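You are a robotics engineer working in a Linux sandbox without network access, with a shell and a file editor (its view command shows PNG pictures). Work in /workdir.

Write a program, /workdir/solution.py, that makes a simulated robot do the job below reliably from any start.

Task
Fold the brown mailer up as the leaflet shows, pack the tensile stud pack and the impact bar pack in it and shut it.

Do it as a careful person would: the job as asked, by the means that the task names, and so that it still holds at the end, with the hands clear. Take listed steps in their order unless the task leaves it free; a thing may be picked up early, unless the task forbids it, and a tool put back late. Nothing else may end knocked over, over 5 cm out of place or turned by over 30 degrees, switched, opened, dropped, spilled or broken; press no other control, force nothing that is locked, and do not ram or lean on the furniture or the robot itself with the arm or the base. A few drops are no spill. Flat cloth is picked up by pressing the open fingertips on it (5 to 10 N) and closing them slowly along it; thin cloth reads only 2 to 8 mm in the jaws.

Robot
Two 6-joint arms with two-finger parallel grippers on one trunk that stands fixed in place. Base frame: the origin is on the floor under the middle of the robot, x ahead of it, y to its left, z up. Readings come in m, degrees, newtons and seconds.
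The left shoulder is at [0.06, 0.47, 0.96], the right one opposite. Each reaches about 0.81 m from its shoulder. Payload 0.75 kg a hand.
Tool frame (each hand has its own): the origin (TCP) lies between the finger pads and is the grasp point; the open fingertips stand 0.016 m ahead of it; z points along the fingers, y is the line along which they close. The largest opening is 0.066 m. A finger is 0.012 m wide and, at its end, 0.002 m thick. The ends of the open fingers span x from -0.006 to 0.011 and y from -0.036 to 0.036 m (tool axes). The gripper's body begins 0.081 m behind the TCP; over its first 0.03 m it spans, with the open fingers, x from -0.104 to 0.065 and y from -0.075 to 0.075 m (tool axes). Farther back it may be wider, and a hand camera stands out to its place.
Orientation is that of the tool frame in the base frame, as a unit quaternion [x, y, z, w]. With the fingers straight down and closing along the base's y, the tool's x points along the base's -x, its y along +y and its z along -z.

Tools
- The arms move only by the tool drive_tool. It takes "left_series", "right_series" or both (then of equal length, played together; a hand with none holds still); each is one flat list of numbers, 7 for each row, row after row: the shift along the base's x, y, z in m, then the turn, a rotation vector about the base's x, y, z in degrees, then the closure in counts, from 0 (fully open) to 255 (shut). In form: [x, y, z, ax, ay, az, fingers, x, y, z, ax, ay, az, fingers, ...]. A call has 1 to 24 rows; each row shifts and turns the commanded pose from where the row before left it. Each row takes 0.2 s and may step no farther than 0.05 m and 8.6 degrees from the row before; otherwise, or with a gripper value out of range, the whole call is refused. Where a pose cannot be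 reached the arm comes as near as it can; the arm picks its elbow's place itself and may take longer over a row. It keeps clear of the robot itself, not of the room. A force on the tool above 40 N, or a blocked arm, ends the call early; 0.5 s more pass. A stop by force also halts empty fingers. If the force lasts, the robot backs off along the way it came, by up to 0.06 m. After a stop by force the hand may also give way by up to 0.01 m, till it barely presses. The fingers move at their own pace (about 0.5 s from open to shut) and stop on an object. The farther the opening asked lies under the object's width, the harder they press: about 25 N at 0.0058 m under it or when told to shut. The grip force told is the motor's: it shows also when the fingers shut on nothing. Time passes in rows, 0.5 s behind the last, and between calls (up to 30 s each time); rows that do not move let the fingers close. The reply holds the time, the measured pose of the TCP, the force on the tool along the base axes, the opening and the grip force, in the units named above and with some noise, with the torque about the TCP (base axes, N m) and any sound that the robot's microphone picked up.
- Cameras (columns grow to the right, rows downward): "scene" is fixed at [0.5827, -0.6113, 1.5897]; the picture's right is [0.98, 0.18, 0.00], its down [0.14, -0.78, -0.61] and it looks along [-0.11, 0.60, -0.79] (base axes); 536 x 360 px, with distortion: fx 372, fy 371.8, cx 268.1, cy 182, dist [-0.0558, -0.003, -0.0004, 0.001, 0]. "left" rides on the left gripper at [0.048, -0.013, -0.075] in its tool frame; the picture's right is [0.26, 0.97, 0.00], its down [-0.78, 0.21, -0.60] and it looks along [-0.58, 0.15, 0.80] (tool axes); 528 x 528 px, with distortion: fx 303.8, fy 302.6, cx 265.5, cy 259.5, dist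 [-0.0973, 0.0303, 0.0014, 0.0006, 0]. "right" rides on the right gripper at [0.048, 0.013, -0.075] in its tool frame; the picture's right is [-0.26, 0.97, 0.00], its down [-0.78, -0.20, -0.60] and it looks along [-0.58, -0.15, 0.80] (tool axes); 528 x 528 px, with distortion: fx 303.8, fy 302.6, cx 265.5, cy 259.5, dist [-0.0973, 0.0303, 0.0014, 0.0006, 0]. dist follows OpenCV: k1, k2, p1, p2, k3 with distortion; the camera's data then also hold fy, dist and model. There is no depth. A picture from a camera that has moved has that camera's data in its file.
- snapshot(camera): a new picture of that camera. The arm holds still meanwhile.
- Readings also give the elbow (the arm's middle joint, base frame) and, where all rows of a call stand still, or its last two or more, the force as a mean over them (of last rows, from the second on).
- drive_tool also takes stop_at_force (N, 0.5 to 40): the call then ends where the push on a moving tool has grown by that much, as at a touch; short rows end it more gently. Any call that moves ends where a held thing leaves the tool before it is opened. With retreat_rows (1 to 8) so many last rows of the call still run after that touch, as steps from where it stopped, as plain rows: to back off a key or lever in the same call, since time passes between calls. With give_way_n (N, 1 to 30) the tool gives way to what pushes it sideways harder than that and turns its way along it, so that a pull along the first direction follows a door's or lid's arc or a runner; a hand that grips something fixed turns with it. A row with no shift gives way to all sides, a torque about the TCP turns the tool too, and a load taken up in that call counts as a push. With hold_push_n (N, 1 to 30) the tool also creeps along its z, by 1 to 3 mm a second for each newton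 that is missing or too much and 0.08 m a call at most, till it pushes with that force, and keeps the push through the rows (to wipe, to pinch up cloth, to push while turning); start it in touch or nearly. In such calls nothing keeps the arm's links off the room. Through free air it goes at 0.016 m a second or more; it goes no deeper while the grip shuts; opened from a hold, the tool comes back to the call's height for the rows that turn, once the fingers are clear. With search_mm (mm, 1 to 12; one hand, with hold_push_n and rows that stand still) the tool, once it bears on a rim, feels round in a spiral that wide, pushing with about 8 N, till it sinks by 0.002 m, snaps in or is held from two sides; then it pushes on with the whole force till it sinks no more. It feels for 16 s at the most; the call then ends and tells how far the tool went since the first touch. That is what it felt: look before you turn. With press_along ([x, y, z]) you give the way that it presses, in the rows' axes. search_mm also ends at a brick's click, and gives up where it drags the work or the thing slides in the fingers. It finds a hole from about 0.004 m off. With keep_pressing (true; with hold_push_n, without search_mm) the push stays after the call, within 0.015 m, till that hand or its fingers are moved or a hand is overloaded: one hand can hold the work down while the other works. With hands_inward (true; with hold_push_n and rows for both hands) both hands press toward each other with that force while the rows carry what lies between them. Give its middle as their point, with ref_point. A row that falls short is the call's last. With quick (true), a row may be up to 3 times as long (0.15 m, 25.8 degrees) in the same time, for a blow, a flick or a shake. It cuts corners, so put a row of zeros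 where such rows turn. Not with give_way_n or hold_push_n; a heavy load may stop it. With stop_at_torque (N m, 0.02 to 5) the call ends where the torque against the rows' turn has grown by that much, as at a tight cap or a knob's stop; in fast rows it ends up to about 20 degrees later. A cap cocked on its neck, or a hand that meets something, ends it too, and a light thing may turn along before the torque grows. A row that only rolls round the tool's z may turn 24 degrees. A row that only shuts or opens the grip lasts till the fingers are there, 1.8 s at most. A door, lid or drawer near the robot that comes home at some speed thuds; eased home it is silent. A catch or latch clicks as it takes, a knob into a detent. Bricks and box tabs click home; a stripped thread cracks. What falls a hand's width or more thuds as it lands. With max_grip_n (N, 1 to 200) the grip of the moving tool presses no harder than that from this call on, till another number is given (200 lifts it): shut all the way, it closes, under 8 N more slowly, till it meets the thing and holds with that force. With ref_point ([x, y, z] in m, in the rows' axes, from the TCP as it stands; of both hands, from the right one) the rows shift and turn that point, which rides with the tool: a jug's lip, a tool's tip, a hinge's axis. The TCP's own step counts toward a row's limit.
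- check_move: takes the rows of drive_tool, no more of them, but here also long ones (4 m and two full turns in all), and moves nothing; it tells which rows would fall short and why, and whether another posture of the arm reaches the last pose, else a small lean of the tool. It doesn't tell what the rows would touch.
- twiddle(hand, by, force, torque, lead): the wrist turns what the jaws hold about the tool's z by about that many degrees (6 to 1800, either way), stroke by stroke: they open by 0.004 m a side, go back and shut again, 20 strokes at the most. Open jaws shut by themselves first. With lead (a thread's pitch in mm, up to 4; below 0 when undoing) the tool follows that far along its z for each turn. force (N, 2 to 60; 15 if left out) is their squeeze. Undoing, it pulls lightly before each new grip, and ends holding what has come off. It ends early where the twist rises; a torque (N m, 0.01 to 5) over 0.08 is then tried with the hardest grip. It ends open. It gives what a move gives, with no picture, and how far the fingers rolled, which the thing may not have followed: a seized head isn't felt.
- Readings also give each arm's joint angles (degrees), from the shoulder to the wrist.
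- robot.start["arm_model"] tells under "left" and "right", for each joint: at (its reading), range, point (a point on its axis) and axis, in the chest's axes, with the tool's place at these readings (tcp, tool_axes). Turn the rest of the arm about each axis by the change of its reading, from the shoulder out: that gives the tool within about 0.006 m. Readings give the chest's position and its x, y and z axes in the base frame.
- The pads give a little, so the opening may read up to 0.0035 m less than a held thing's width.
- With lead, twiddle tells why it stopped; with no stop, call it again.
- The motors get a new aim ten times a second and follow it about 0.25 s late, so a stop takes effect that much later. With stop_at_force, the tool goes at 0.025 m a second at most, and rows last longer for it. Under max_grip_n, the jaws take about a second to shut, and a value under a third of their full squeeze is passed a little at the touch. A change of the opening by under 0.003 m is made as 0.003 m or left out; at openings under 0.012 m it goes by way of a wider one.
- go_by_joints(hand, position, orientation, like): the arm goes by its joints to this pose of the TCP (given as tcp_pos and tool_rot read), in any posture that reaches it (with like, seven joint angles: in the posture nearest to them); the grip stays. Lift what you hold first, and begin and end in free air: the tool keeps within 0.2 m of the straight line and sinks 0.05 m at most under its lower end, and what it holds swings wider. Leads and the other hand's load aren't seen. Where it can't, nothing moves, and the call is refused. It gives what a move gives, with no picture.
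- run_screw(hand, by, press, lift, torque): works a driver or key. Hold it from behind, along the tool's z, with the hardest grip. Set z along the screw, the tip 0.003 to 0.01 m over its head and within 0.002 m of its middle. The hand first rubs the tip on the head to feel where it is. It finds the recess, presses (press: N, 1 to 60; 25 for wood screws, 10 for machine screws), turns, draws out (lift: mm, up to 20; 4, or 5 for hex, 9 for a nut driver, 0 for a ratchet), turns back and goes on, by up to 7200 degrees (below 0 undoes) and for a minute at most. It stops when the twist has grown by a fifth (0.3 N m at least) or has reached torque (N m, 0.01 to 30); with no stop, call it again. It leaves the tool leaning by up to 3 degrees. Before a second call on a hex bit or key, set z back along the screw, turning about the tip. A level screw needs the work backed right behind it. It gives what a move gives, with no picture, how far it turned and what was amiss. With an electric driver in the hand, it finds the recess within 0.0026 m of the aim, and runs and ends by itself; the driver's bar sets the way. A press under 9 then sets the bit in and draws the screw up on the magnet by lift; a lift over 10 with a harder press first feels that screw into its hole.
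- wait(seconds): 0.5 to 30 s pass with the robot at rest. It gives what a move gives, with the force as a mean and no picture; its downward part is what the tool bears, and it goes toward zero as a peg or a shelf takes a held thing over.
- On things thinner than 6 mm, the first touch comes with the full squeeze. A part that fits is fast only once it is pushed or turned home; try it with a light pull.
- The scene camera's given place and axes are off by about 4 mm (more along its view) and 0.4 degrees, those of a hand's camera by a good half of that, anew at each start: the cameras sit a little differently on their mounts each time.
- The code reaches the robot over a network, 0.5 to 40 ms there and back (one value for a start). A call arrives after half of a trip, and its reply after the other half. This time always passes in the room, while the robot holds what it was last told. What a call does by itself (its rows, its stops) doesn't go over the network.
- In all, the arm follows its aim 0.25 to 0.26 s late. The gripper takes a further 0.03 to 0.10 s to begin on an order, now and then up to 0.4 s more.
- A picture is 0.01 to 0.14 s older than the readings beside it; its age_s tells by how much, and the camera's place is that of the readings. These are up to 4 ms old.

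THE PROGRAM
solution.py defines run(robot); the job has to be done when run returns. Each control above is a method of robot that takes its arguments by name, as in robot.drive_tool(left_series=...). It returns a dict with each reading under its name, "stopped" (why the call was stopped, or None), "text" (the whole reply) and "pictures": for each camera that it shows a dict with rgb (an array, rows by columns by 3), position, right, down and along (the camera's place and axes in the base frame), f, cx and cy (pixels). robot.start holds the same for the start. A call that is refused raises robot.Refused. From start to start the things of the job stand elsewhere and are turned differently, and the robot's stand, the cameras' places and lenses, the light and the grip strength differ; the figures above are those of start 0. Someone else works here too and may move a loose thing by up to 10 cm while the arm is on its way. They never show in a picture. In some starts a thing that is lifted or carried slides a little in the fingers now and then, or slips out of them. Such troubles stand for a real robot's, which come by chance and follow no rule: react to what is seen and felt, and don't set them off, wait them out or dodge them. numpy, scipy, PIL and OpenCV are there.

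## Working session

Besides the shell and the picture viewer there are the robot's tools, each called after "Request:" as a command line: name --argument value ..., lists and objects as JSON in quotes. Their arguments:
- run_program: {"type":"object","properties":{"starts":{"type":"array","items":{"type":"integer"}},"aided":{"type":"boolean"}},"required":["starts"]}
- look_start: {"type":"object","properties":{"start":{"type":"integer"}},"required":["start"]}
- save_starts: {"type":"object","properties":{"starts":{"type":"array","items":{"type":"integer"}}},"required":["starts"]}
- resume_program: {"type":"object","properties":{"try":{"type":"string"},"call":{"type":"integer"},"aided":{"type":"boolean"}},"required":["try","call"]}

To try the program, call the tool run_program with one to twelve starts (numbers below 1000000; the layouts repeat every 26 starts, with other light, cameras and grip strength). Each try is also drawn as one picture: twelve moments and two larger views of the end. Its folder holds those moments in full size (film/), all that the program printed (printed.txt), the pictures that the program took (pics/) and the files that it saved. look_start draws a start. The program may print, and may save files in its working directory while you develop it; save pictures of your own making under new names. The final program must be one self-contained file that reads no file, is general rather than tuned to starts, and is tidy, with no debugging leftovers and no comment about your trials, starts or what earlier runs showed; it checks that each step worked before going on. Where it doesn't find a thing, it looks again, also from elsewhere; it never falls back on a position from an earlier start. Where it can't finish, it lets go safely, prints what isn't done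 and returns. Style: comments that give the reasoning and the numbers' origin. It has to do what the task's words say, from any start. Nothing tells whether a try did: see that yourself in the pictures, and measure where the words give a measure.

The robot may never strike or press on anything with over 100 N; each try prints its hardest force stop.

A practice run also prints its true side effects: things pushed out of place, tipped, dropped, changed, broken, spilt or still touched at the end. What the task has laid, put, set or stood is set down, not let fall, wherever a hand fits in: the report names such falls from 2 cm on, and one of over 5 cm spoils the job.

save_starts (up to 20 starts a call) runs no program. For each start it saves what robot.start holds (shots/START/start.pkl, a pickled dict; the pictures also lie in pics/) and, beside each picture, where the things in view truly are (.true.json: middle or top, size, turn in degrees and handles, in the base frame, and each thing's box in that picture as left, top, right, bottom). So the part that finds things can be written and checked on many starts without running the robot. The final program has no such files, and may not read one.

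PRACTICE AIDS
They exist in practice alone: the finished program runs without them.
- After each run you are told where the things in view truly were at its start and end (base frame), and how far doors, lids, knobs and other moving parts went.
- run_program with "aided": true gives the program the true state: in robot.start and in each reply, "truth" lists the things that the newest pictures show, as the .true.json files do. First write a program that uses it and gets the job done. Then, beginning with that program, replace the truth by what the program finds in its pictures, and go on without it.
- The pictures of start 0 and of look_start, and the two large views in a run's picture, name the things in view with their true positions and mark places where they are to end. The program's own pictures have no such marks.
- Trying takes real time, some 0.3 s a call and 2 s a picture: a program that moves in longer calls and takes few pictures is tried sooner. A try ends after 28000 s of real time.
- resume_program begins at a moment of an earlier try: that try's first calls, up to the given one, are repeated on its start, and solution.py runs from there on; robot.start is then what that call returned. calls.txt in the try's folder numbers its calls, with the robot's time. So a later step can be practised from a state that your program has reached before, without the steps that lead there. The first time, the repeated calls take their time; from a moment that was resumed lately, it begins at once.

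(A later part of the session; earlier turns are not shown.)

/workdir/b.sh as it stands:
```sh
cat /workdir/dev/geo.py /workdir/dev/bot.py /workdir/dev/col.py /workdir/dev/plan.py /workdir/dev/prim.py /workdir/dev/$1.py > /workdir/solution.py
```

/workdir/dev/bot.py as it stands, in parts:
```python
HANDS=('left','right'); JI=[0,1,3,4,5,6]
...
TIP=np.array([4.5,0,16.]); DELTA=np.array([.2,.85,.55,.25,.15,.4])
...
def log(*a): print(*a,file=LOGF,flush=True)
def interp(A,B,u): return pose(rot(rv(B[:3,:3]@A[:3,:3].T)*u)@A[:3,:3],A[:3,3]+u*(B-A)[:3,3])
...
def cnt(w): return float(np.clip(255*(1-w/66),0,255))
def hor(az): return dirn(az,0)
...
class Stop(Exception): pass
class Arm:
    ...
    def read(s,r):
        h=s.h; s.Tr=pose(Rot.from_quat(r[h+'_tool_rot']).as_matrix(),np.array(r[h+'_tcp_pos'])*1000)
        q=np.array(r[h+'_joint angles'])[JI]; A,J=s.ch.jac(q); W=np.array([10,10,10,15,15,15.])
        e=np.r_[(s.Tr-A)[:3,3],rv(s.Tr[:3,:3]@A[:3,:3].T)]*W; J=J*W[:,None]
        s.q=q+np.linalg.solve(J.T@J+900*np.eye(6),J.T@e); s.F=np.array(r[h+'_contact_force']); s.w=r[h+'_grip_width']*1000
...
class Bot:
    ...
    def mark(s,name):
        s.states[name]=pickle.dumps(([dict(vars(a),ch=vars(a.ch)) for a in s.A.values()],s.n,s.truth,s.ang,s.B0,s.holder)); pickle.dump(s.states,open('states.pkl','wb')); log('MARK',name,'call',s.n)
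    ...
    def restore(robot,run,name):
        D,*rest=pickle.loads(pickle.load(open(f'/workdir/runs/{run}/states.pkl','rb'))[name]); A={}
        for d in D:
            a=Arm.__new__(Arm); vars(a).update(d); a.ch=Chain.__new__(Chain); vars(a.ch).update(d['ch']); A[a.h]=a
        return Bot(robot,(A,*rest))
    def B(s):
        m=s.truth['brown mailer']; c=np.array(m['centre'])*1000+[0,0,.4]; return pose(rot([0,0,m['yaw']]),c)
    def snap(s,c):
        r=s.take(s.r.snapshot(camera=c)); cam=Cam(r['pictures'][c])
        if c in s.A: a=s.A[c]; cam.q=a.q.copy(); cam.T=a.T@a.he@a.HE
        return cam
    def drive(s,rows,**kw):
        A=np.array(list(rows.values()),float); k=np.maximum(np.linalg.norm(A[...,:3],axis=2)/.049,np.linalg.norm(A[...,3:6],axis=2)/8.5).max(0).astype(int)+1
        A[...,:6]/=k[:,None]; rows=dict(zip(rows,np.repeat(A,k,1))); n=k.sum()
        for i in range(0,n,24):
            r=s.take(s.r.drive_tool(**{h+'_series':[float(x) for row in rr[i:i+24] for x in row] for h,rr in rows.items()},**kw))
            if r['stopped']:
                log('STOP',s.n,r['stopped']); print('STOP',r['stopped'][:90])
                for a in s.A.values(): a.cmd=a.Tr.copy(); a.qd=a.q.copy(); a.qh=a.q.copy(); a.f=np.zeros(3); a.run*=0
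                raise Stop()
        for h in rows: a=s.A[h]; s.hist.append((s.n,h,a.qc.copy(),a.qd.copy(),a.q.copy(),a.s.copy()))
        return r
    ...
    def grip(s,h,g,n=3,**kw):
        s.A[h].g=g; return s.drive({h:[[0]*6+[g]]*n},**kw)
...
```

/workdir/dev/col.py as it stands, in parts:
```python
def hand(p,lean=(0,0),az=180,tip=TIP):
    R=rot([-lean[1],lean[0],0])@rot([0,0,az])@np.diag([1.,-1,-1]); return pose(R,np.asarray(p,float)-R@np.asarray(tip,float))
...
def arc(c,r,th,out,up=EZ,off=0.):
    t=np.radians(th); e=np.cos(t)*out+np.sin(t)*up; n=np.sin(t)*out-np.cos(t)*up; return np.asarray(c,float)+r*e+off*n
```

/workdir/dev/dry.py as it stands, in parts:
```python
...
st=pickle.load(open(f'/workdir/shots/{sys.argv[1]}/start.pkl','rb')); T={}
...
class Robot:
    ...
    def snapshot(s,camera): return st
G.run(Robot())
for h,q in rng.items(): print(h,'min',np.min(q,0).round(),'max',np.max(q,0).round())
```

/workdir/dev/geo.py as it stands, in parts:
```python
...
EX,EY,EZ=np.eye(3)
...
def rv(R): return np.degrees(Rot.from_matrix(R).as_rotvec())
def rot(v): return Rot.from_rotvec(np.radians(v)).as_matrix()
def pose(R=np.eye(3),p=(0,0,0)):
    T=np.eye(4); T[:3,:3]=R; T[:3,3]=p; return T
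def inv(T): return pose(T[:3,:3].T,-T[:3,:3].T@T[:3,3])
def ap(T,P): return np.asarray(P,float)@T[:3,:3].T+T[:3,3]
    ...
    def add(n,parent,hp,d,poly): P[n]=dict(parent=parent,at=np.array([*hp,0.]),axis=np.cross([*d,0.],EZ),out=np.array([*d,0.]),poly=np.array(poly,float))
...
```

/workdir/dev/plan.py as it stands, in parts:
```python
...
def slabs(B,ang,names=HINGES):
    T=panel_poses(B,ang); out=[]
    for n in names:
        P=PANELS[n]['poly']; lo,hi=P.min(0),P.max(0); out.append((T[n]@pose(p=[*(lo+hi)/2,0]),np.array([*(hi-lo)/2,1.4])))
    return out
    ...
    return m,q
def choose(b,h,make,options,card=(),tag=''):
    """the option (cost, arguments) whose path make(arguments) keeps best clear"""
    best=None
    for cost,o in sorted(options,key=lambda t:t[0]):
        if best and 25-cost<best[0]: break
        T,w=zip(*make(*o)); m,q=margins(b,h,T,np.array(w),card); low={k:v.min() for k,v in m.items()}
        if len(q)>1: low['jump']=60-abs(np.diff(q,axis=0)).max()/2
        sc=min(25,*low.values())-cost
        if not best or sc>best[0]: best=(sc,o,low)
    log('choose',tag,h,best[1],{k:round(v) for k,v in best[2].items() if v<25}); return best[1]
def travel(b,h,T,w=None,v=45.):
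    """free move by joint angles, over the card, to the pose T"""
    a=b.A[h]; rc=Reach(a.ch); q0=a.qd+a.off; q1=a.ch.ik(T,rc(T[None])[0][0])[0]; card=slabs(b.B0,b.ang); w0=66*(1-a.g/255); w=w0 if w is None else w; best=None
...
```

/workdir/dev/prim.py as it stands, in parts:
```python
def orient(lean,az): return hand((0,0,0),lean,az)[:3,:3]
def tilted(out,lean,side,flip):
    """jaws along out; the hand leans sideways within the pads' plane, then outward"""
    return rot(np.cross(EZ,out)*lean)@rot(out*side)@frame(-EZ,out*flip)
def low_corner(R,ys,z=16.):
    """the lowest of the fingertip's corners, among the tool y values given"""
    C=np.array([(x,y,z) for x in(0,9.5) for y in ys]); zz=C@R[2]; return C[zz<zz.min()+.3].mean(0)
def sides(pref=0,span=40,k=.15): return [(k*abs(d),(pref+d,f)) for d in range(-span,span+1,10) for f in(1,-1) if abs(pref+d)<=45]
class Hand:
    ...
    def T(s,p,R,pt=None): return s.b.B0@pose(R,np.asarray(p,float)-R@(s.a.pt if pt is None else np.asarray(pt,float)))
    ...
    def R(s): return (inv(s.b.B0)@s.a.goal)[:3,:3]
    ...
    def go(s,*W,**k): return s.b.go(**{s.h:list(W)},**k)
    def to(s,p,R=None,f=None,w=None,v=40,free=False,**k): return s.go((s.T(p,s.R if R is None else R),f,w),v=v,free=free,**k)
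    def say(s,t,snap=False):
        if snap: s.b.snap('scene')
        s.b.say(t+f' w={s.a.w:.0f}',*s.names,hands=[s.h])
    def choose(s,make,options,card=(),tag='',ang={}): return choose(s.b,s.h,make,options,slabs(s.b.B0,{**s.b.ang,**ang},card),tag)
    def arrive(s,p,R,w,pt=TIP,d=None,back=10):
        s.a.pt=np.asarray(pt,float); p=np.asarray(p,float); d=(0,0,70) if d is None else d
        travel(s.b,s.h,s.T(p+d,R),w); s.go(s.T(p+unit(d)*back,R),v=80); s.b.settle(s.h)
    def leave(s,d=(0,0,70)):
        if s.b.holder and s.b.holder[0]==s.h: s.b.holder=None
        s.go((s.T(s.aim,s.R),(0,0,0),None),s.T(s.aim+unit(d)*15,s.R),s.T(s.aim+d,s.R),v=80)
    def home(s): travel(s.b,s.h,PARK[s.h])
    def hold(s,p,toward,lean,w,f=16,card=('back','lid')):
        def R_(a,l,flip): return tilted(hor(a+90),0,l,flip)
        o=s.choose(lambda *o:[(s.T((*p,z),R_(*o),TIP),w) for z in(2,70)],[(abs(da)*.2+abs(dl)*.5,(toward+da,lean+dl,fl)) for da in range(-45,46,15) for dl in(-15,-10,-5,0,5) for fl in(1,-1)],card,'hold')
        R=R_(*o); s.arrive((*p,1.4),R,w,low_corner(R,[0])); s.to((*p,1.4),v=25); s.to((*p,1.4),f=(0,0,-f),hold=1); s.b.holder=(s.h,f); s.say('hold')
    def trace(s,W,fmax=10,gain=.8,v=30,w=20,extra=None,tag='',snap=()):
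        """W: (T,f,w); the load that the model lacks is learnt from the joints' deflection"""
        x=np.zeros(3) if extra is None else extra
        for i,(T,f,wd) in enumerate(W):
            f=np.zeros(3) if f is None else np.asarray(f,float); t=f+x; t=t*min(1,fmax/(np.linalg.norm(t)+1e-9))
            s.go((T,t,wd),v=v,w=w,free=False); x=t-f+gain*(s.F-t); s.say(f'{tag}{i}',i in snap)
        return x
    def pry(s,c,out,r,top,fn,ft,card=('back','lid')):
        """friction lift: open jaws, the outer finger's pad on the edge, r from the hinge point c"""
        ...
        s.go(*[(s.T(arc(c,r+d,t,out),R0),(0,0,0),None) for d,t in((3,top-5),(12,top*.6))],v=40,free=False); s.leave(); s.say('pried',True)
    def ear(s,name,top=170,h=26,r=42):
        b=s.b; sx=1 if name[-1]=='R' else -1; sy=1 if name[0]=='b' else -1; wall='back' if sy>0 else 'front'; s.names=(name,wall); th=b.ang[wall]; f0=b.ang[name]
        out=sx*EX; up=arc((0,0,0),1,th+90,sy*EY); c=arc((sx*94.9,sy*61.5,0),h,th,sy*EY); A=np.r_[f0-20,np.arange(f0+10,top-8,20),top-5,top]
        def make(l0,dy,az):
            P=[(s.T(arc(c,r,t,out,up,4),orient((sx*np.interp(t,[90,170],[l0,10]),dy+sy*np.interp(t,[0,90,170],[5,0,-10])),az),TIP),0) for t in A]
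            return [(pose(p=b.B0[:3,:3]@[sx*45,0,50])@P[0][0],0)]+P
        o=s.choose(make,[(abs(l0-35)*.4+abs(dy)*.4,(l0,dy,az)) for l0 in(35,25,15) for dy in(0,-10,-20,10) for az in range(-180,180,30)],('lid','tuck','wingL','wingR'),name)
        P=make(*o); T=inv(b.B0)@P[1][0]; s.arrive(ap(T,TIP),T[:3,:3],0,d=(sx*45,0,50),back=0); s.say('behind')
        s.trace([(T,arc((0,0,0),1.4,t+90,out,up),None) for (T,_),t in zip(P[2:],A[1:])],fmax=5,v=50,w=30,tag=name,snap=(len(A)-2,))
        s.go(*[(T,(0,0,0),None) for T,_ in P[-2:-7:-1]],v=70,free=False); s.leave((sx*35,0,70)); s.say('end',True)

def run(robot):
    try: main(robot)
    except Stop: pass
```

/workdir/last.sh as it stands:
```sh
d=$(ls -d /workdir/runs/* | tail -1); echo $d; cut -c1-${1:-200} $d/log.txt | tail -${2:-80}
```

```bash
cd /workdir; python3 - <<'E'
s=open('dev/plan.py').read()
s=s.replace("if v<25}); return best[1]","if v<25})\n    if min(best[2].values())<-3: raise Stop()\n    return best[1]")
open('dev/plan.py','w').write(s)
s=open('dev/bot.py').read()
s=s.replace("            if r['stopped']:","            if 'out of reach' in r['text']: raise Stop()\n            if r['stopped']:")
open('dev/bot.py','w').write(s)
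s=open('dev/prim.py').read()
s=s.replace("top=170,h=26,r=42","top=170,h=30,r=42").replace("A=np.r_[f0-20,np.arange(f0+10,top-8,20),top-5,top]","A=np.r_[f0-12,np.arange(f0+15,top-12,25),top-5,top]")
s=s.replace("for l0 in(35,25,15) for dy in(0,-10,-20,10)","for l0 in(35,25,15,45) for dy in(0,-10,-20,10,-30)")
s=s.replace('''
def run(robot):''','''    def side(s,k):
        b=s.b; sx=1 if k=='R' else -1; out=sx*EX; s.names=N=('outer'+k,'top'+k,'inner'+k); C=np.array([sx*98.3,0,0])
        if sum(b.ang[n] for n in N)<12: s.pry(out*157.4,out,64.3,60,2.2,5.5); b.mark('pried'+k)
        s.names=N+('fear'+k,'bear'+k,'front','back')
        def chain(o,t,i,d,off=0.): return arc(C+arc((0,0,0),59.1,o,out)+arc((0,0,0),6.7,o+t,out),d,o+t+i,out,off=off)
        o0,t0,i0=[b.ang[n] for n in N]
        def S(o,t,i,l,w,m=20):
            d=o+t+i; f=110-l
            return (chain(o,t,i,57.6,1.4)-arc((0,0,0),m,f,out) if d<f else chain(o,t,i,57.6-m,1.4)),l,w,arc((0,0,0),1.6,max(d,f)+90,out)
        K=[S(o0,t0,i0,40,0,16)]+[S(o,t0+8,i0+6,40,0) for o in(15,30,45,60,75,90)]+[S(92,t,12,l,w,m) for t,l,w,m in((45,38,15,18),(62,33,35,16),(78,28,48,14))]
        def AB(A,Bp):
            d=np.subtract(A,Bp); w=np.hypot(*d); return (np.array([sx*Bp[0],0,Bp[1]]),np.degrees(np.arctan2(-d[1],d[0])),w-4,None)
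        K+=[AB(A,Bp) for A,Bp in(((101,34),(52,52)),((101,32),(53,42)),((101,28),(56,30)),((100,20),(60,20)),((100,16),(70,16)),((100,14),(80,14)))]
        def make(side,flip): return [(s.T(p,tilted(out,l,side,flip),(4.5,-flip*(w/2+2),16)),w) for p,l,w,f in K]
        side,flip=s.choose(make,sides(),('lid','tuck','wing'+k),'side'); P=make(side,flip); T=inv(b.B0)@P[0][0]; pt=np.array([4.5,-2*flip,16])
        s.arrive(ap(T,pt)+out*6,T[:3,:3],0,pt,back=0); s.say('under')
        x=s.trace([(T,k_[3],w) for (T,w),k_ in zip(P,K)][1:10],fmax=6,tag='up',snap=(5,8)); b.mark('over'+k)
        s.a.pt=TIP; s.trace([(T,None,w) for T,w in P[10:]],fmax=8,tag='down',snap=(1,3,5),v=20,w=12); b.mark('down'+k)
        b.grip(s.h,255,4); s.say('pinch',True); b.mark('pinch'+k); b.grip(s.h,cnt(26)); s.say('open'); s.leave((0,0,90)); s.say('end',True)

def run(robot):''')
open('dev/prim.py','w').write(s)
E
cat > dev/e19.py <<'E'
def main(robot):
    b=Bot.restore(robot,'032_start4','front'); b.B0=b.B(); L,R=Hand(b,'left'),Hand(b,'right')
    R.home(); L.leave(); L.hold((-60,0),180,25,0,14,card=('back','lid','front','wingL')); b.mark('held')
    R.ear('bearR'); b.mark('e1'); R.ear('fearR'); b.mark('ears'); log(b.ang); R.side('R'); log(b.ang)
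E
python3 - <<'E'
s=open('/workdir/dev/dry.py').read()
s=s.replace("G.run(Robot())","""tk=G.Bot.take
def take(s,r,n=1):
    old=dict(s.ang); tk(s,r,n); s.ang.update(old); return r
G.Bot.take=take
G.run(Robot())""")
open('/workdir/dev/dry.py','w').write(s)
E
sh b.sh e19; python3 dev/dry.py 4;  grep -E "choose|travel" /tmp/dry/log.txt
```

```text
call 118 line [4] {'hands': 11}
call 119 line [4] {'hands': 7}
call 120 line [4] {'hands': 7}
call 122 line [4] {'hands': 7}
call 154 line [4] {'right table': -5}
call 155 line [4] {'right table': 0}
call 169 line [4] {'hands': 6}
call 170 line [4] {'hands': 7}
call 172 line [4] {'hands': 11}
call 178 line [4] {'hands': 9}
right min [ 20.  -7.  40. -23.  17. -65.] max [ 53.  64. 115.  81.  81. 128.]
left min [ 55.  27.  91. -53.  25.   3.] max [ 59.  44. 100.  -1.  39.  81.]
choose hold left (180, 15, -1) {}
choose bearR right (25, -20, 150) {'reach': 4, 'limit': 6, 'hands': 7}
travel right {'reach': 4, 'limit': 13}
choose fearR right (35, -20, -180) {}
choose pry right (0, -1) {'limit': 24}
choose side right (30, -1) {'wrist': 10, 'table': -1, 'hands': 6}
```

```bash
cd /workdir; python3 - <<'E'
s=open('dev/prim.py').read()
s=s.replace("abs(da)*.2+abs(dl)*.5","abs(da)*.15+abs(dl)*1.").replace("range(-45,46,15)","range(-60,61,15)")
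s=s.replace("K=[S(o0,t0,i0,40,0,16)]+[S(o,t0+8,i0+6,40,0) for o in(15,30,45,60,75,90)]","K=[S(o0,t0,i0,27,0,15)]+[S(o,t0+8,i0+6,l,0,m) for o,l,m in((12,30,15),(27,36,16),(45,40,18),(60,40,20),(75,40,20),(90,40,20))]")
s=s.replace("x=s.trace([(T,k_[3],w) for (T,w),k_ in zip(P,K)][1:10],fmax=6,tag='up',snap=(5,8))","s.trace([(P[0][0],-out*3,0),(P[1][0],-out*3+EZ,0),(P[2][0],-out*2.5+EZ*.5,0)],gain=0,tag='lift'); x=s.trace([(T,k_[3],w) for (T,w),k_ in zip(P,K)][3:10],fmax=6,tag='up',snap=(3,6))")
open('dev/prim.py','w').write(s)
E
sed -i 's/(-60,0),180,25/(-55,0),180,30/' dev/e19.py; sh b.sh e19; python3 dev/dry.py 4;  grep -E "choose|travel" /tmp/dry/log.txt
```

```text
right min [ 24.  -7.  41.  -3.  25. -30.] max [ 51.  63. 107.  56.  81. 158.]
left min [ 59.  25.  91. -54.  23.  68.] max [ 63.  44. 107. -40.  31.  88.]
choose hold left (210, 30, -1) {'wrist': 22, 'card': 24}
choose bearR right (25, -20, 120) {'reach': 6, 'limit': 7, 'card': 16}
travel right {'reach': 6, 'limit': 14}
choose fearR right (35, 0, -180) {}
choose pry right (0, -1) {'limit': 24}
choose side right (10, -1) {'limit': 25, 'hands': 24}
```

Request:
resume_program --try "032_start4" --call 103 --aided true

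```text
start 4: the program ran to its end; ended at 184 s after 18 calls; force stops 0; side effects: sp mailer right back ear is still touched; picture: runs/034_start4/film.png
truly, at the start (base frame, m): brown mailer middle [0.371, 0.027, 0.741], turned -53.0 degrees; tensile stud pack middle [0.647, -0.148, 0.756], turned -17.0 degrees; brown mailer inside top [0.375, 0.029, 0.743], turned -53.0 degrees; impact bar pack middle [0.62, -0.24, 0.756], turned -17.0 degrees; brown mailer left outer wall middle [0.294, 0.129, 0.741], turned to 0.0 degrees (shut 90.0, open 0.0); brown mailer left wall top middle [0.274, 0.155, 0.741], turned to 0.0 degrees (shut 90.0, open 0.0); brown mailer left front ear middle [0.226, 0.07, 0.741], turned to -0.0 degrees (shut 90.0, open 0.0); brown mailer left inner wall middle [0.255, 0.181, 0.741], turned to 0.0 degrees (shut 90.0, open 0.0); brown mailer left back ear middle [0.369, 0.179, 0.741], turned to 0.0 degrees (shut 90.0, open 0.0); brown mailer front wall middle [0.299, -0.028, 0.741], turned to 0.0 degrees (shut 90.0, open 0.0); brown mailer back wall middle [0.444, 0.082, 0.741], turned to -0.0 degrees (shut 90.0, open 0.0); brown mailer left lid wing middle [0.451, 0.223, 0.741], turned to 0.0 degrees (shut 90.0, open 0.0); brown mailer lid middle [0.515, 0.136, 0.741], turned to -0.0 degrees (shut 90.0, open 0.0); brown mailer right outer wall middle [0.449, -0.075, 0.741], turned to 0.0 degrees (shut 90.0, open 0.0); brown mailer right front ear middle [0.374, -0.125, 0.741], turned to -0.0 degrees (shut 90.0, open 0.0); brown mailer right back ear middle [0.517, -0.016, 0.741], turned to 0.0 degrees (shut 90.0, open 0.0)
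truly, at the end (base frame, m): brown mailer middle [0.351, 0.033, 0.741], turned -60.0 degrees; tensile stud pack middle [0.647, -0.148, 0.756], turned -17.0 degrees; brown mailer inside top [0.354, 0.035, 0.743], turned -60.0 degrees; impact bar pack middle [0.62, -0.24, 0.756], turned -17.0 degrees; brown mailer right back ear middle [0.457, -0.045, 0.77], turned to 20.3 degrees (shut 90.0, open 0.0); brown mailer back wall middle [0.405, 0.064, 0.771], turned to 87.1 degrees (shut 90.0, open 0.0); brown mailer right outer wall middle [0.414, -0.078, 0.742], turned to 0.0 degrees (shut 90.0, open 0.0); brown mailer right wall top middle [0.431, -0.106, 0.742], turned to 1.1 degrees (shut 90.0, open 0.0); brown mailer right lid wing middle [0.485, -0.015, 0.855], turned to 0.4 degrees (shut 90.0, open 0.0); brown mailer front wall middle [0.293, 0.0, 0.77], turned to 80.3 degrees (shut 90.0, open 0.0); brown mailer left outer wall middle [0.287, 0.144, 0.742], turned to 0.7 degrees (shut 90.0, open 0.0); brown mailer right inner wall middle [0.447, -0.134, 0.743], turned to 1.1 degrees (shut 90.0, open 0.0); brown mailer left back ear middle [0.348, 0.172, 0.769], turned to -9.5 degrees (shut 90.0, open 0.0); brown mailer left front ear middle [0.224, 0.099, 0.767], turned to -24.4 degrees (shut 90.0, open 0.0); brown mailer lid middle [0.431, 0.079, 0.853], turned to -24.9 degrees (shut 90.0, open 0.0); brown mailer right front ear middle [0.343, -0.109, 0.767], turned to -24.4 degrees (shut 90.0, open 0.0)
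truly, parts that move: brown mailer left outer wall turns from 90 (shut) to 0 (open) degrees: 0 at the start, 0 to 1.5 on the way, 0.7 at the end; brown mailer left wall top turns from 90 (shut) to 0 (open) degrees: 0 at the start, 0 to 0 on the way, -0 at the end; brown mailer left front ear turns from 90 (shut) to 0 (open) degrees: -0 at the start, -24.4 to -0 on the way, -24.4 at the end; brown mailer left inner wall turns from 90 (shut) to 0 (open) degrees: 0 at the start, 0 to 0 on the way, -0 at the end; brown mailer left back ear turns from 90 (shut) to 0 (open) degrees: 0 at the start, -12.9 to 0 on the way, -9.5 at the end; brown mailer front wall turns from 90 (shut) to 0 (open) degrees: 0 at the start, 0 to 80.5 on the way, 80.3 at the end; brown mailer back wall turns from 90 (shut) to 0 (open) degrees: -0 at the start, -0 to 101.3 on the way, 87.1 at the end; brown mailer left lid wing turns from 90 (shut) to 0 (open) degrees: 0 at the start, -0.1 to 0 on the way, -0.1 at the end
STOP stopped in row 2 (right hand): the arm was blocked (hand on something outside); the comman
```

```bash
cd /workdir; sh last.sh 210 | sed 's/box \[[^]]*\] -5[0-9].0 0//'
```

```text
/workdir/runs/034_start4
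choose hold left (210, 30, -1) {'wrist': 22, 'card': 24}
111 hold w=0 l tip [-55.3  -0.8   1.8] err [-0.3 -0.8  0.4] P [ 2.1  0.  -9.7] 
MARK held call 111
choose bearR right (25, -20, 120) {'reach': 5, 'limit': 7, 'card': 16}
travel right {'reach': 5, 'limit': 13}
resync right 19.3 1.5
resync right 19.5 2.4
resync right 19.1 2.2
resync right 18.9 2.3
116 behind w=0 r tip [145.2  99.2  31.9] err [13.9  8.2  9.9] P [-2.4 -2.  -3.3]  bearR=-10.8 back=65.4
117 bearR0 w=0 r tip [145.4  76.8  39.9] err [ 8.3  3.7 12.1] P [-2.1  5.9 -0.8]  bearR=0.9 back=80.0
118 bearR1 w=0 r tip [128.   53.8  31.5] err [-6.1 -2.1 -1.8] P [-1.5  9.7  1.7]  bearR=28.2 back=94.6
119 bearR2 w=0 r tip [127.1  43.3  32.7] err [ 3.2  1.8 -5.3] P [-0.8  1.2  9.7] box [-4. -5.  2.] -54.0 1 bearR=31.5 back=98.6
120 bearR3 w=0 r tip [124.8  35.2  34. ] err [16.6  2.6 -6.9] P [-4.6  4.7  7.3] box [-4. -7.  3.] -55.0 1 bearR=35.5 back=101.3
  ODD 121 ['stopped in row 2 (right hand): the arm was blocked (hand on something outside); the commanded pose is now the measured one']
STOP 121 stopped in row 2 (right hand): the arm was blocked (hand on something outside); the commanded pose is now the measured one
```

```bash
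cd /workdir
python3 - <<'E'
s=open('dev/plan.py').read()
s=s.replace("def choose(b,h,make,options,card=(),tag=''):","def choose(b,h,make,options,card=(),tag='',other=True):").replace("np.array(w),card); low","np.array(w),card,other=other); low")
open('dev/plan.py','w').write(s)
s=open('dev/prim.py').read()
s=s.replace("top=170,h=30,r=42","top=170,h=24,r=43").replace("A=np.r_[f0-12,np.arange(f0+15,top-12,25),top-5,top]","A=np.r_[f0-24,np.arange(f0+15,top-12,25),top-5,top]")
s=s.replace("for l0 in(35,25,15,45) for dy in(0,-10,-20,10,-30)","for l0 in(38,45) for dy in(0,-10,10)")
s=s.replace('''
def run(robot):''','''def shift(b,target,spots,n=9):
    B=b.B0; H={h:Hand(b,h) for h in HANDS}; way=max(np.linalg.norm(ap(target,(*p,0))-ap(B,(*p,0))) for p in spots.values()); k=int(way/25)+1
    Bs=[interp(B,target,u) for u in np.linspace(0,1,k+1)]; G={}
    for h,s in H.items():
        p=(*spots[h],1.4); toward=180 if h=='left' else -45
        def make(a,l,az): return [(X@hand(np.add(p,[0,0,z]),l*hor(a)[:2],az),0) for X,z in((B,70),(B,0),(Bs[k//2],0),(target,0),(target,70))]
        a,l,az=choose(b,h,make,[(abs(da)*.05+abs(l-15)*.3,(toward+da,l,az)) for da in range(-60,61,30) for l in(15,5,25,35) for az in range(-180,180,45)],[c for X in(B,) for c in slabs(X,b.ang,('lid','tuck','wingL','wingR'))],'shift',False)
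        R=orient(l*hor(a)[:2],az); s.arrive(p,R,0,low_corner(R,[0])); s.to(p,v=25); s.to(p,f=(0,0,-n),hold=1); G[h]=inv(B)@s.T((*spots[h],s.p[2]),R)
    x={h:np.zeros(3) for h in H}
    for X0,X in zip(Bs,Bs[1:]):
        W={}
        for h,s in H.items():
            d=B[:3,:3].T@(ap(X,(*spots[h],0))-ap(X0,(*spots[h],0))); f=.35*n*d/max(np.linalg.norm(d),4)+x[h]-EZ*n
            W[h]=[(interp(X0,X,.15)@G[h],f,None),(X@G[h],f,None)]
        b.go(**W,v=40,free=False)
        for h,s in H.items(): x[h]=np.clip(x[h]+.5*(s.F-B[:3,:3].T@s.a.f)*[1,1,0],-2,2)
        b.say('shift')
    for h,s in H.items(): s.a.qd=s.a.q.copy()
    b.go(**{h:[(s.a.goal,(0,0,-n),None),(s.a.goal,(0,0,0),None),pose(p=[0,0,15])@s.a.goal,pose(p=[0,0,70])@s.a.goal] for h,s in H.items()},v=80)
    b.snap('scene'); b.B0=b.B(); D=inv(target)@b.B0; log('shifted',D[:2,3],rv(D[:3,:3])[2])
def place(x,y,yaw): return pose(rot([0,0,yaw]),[x,y,741.4])

def run(robot):''')
open('dev/prim.py','w').write(s)
E
cat > dev/e19.py <<'E'
def main(robot):
    b=Bot.restore(robot,'032_start4','front'); b.B0=b.B(); L,R=Hand(b,'left'),Hand(b,'right')
    R.home(); L.leave(); shift(b,place(345,25,-73),{'left':(-128,0),'right':(128,0)}); b.mark('moved'); R.home()
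    L.hold((-55,0),180,30,0,16,card=('back','lid','front','wingL')); b.mark('held')
    R.ear('bearR'); b.mark('e1'); R.ear('fearR'); b.mark('ears'); log(b.ang); R.side('R'); log(b.ang)
E
python3 - <<'E'
s=open('/workdir/dev/dry.py').read()
s=s.replace("G.run(Robot())","""sh=G.shift
def shift(b,target,*a,**k):
    sh(b,target,*a,**k); m=[t for t in st['truth'] if t['name']=='brown mailer'][0]; m['centre']=list((target[:3,3]-[0,0,.4])/1000); m['yaw']=G.rv(target[:3,:3])[2]; b.truth['brown mailer']=m; b.B0=target
G.shift=shift
G.run(Robot())""")
open('/workdir/dev/dry.py','w').write(s)
E
sh b.sh e19; python3 dev/dry.py 4;  grep -E "choose|travel" /tmp/dry/log.txt
```

```text
call 131 line [5] {'right step': 10}
call 132 line [5] {'right step': 9}
call 136 line [5] {'right step': 8}
right min [ 24.  -7.  70.  -6.  26. -25.] max [ 53.  53. 129.  84.  81. 118.]
left min [ 47.  18.  91. -53.  23. -92.] max [ 59.  44. 116.  57.  41.  81.]
choose shift left (150, 15, 135) {'wrist': 24, 'card': 24}
choose shift right (-45, 15, -180) {}
choose hold left (165, 30, -1) {'wrist': 21, 'card': 16}
choose bearR right (45, -10, -150) {}
choose fearR right (38, 0, -180) {}
choose pry right (0, -1) {}
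choose side right (0, -1) {'hands': 22}
```

```bash
cd /workdir && wc -l dev/*.py
```

```text
  165 dev/bot.py
   22 dev/cal1.py
   38 dev/cal2.py
   21 dev/col.py
   56 dev/dry.py
   20 dev/e1.py
   16 dev/e10.py
   23 dev/e11.py
   25 dev/e12.py
   25 dev/e13.py
   34 dev/e14.py
   26 dev/e15.py
   12 dev/e16.py
   15 dev/e17.py
   11 dev/e18.py
    5 dev/e19.py
   14 dev/e2.py
   14 dev/e3.py
   14 dev/e4.py
   11 dev/e5.py
   12 dev/e6.py
   17 dev/e7.py
   22 dev/e8.py
   30 dev/e9.py
  128 dev/geo.py
   13 dev/handview.py
   21 dev/id1.py
    9 dev/id2.py
   18 dev/id3.py
   23 dev/id4.py
   28 dev/id5.py
   42 dev/lib0.py
   14 dev/maps.py
   15 dev/maps2.py
   63 dev/outline.py
   69 dev/plan.py
  110 dev/prim.py
   10 dev/util.py
 1211 total
```

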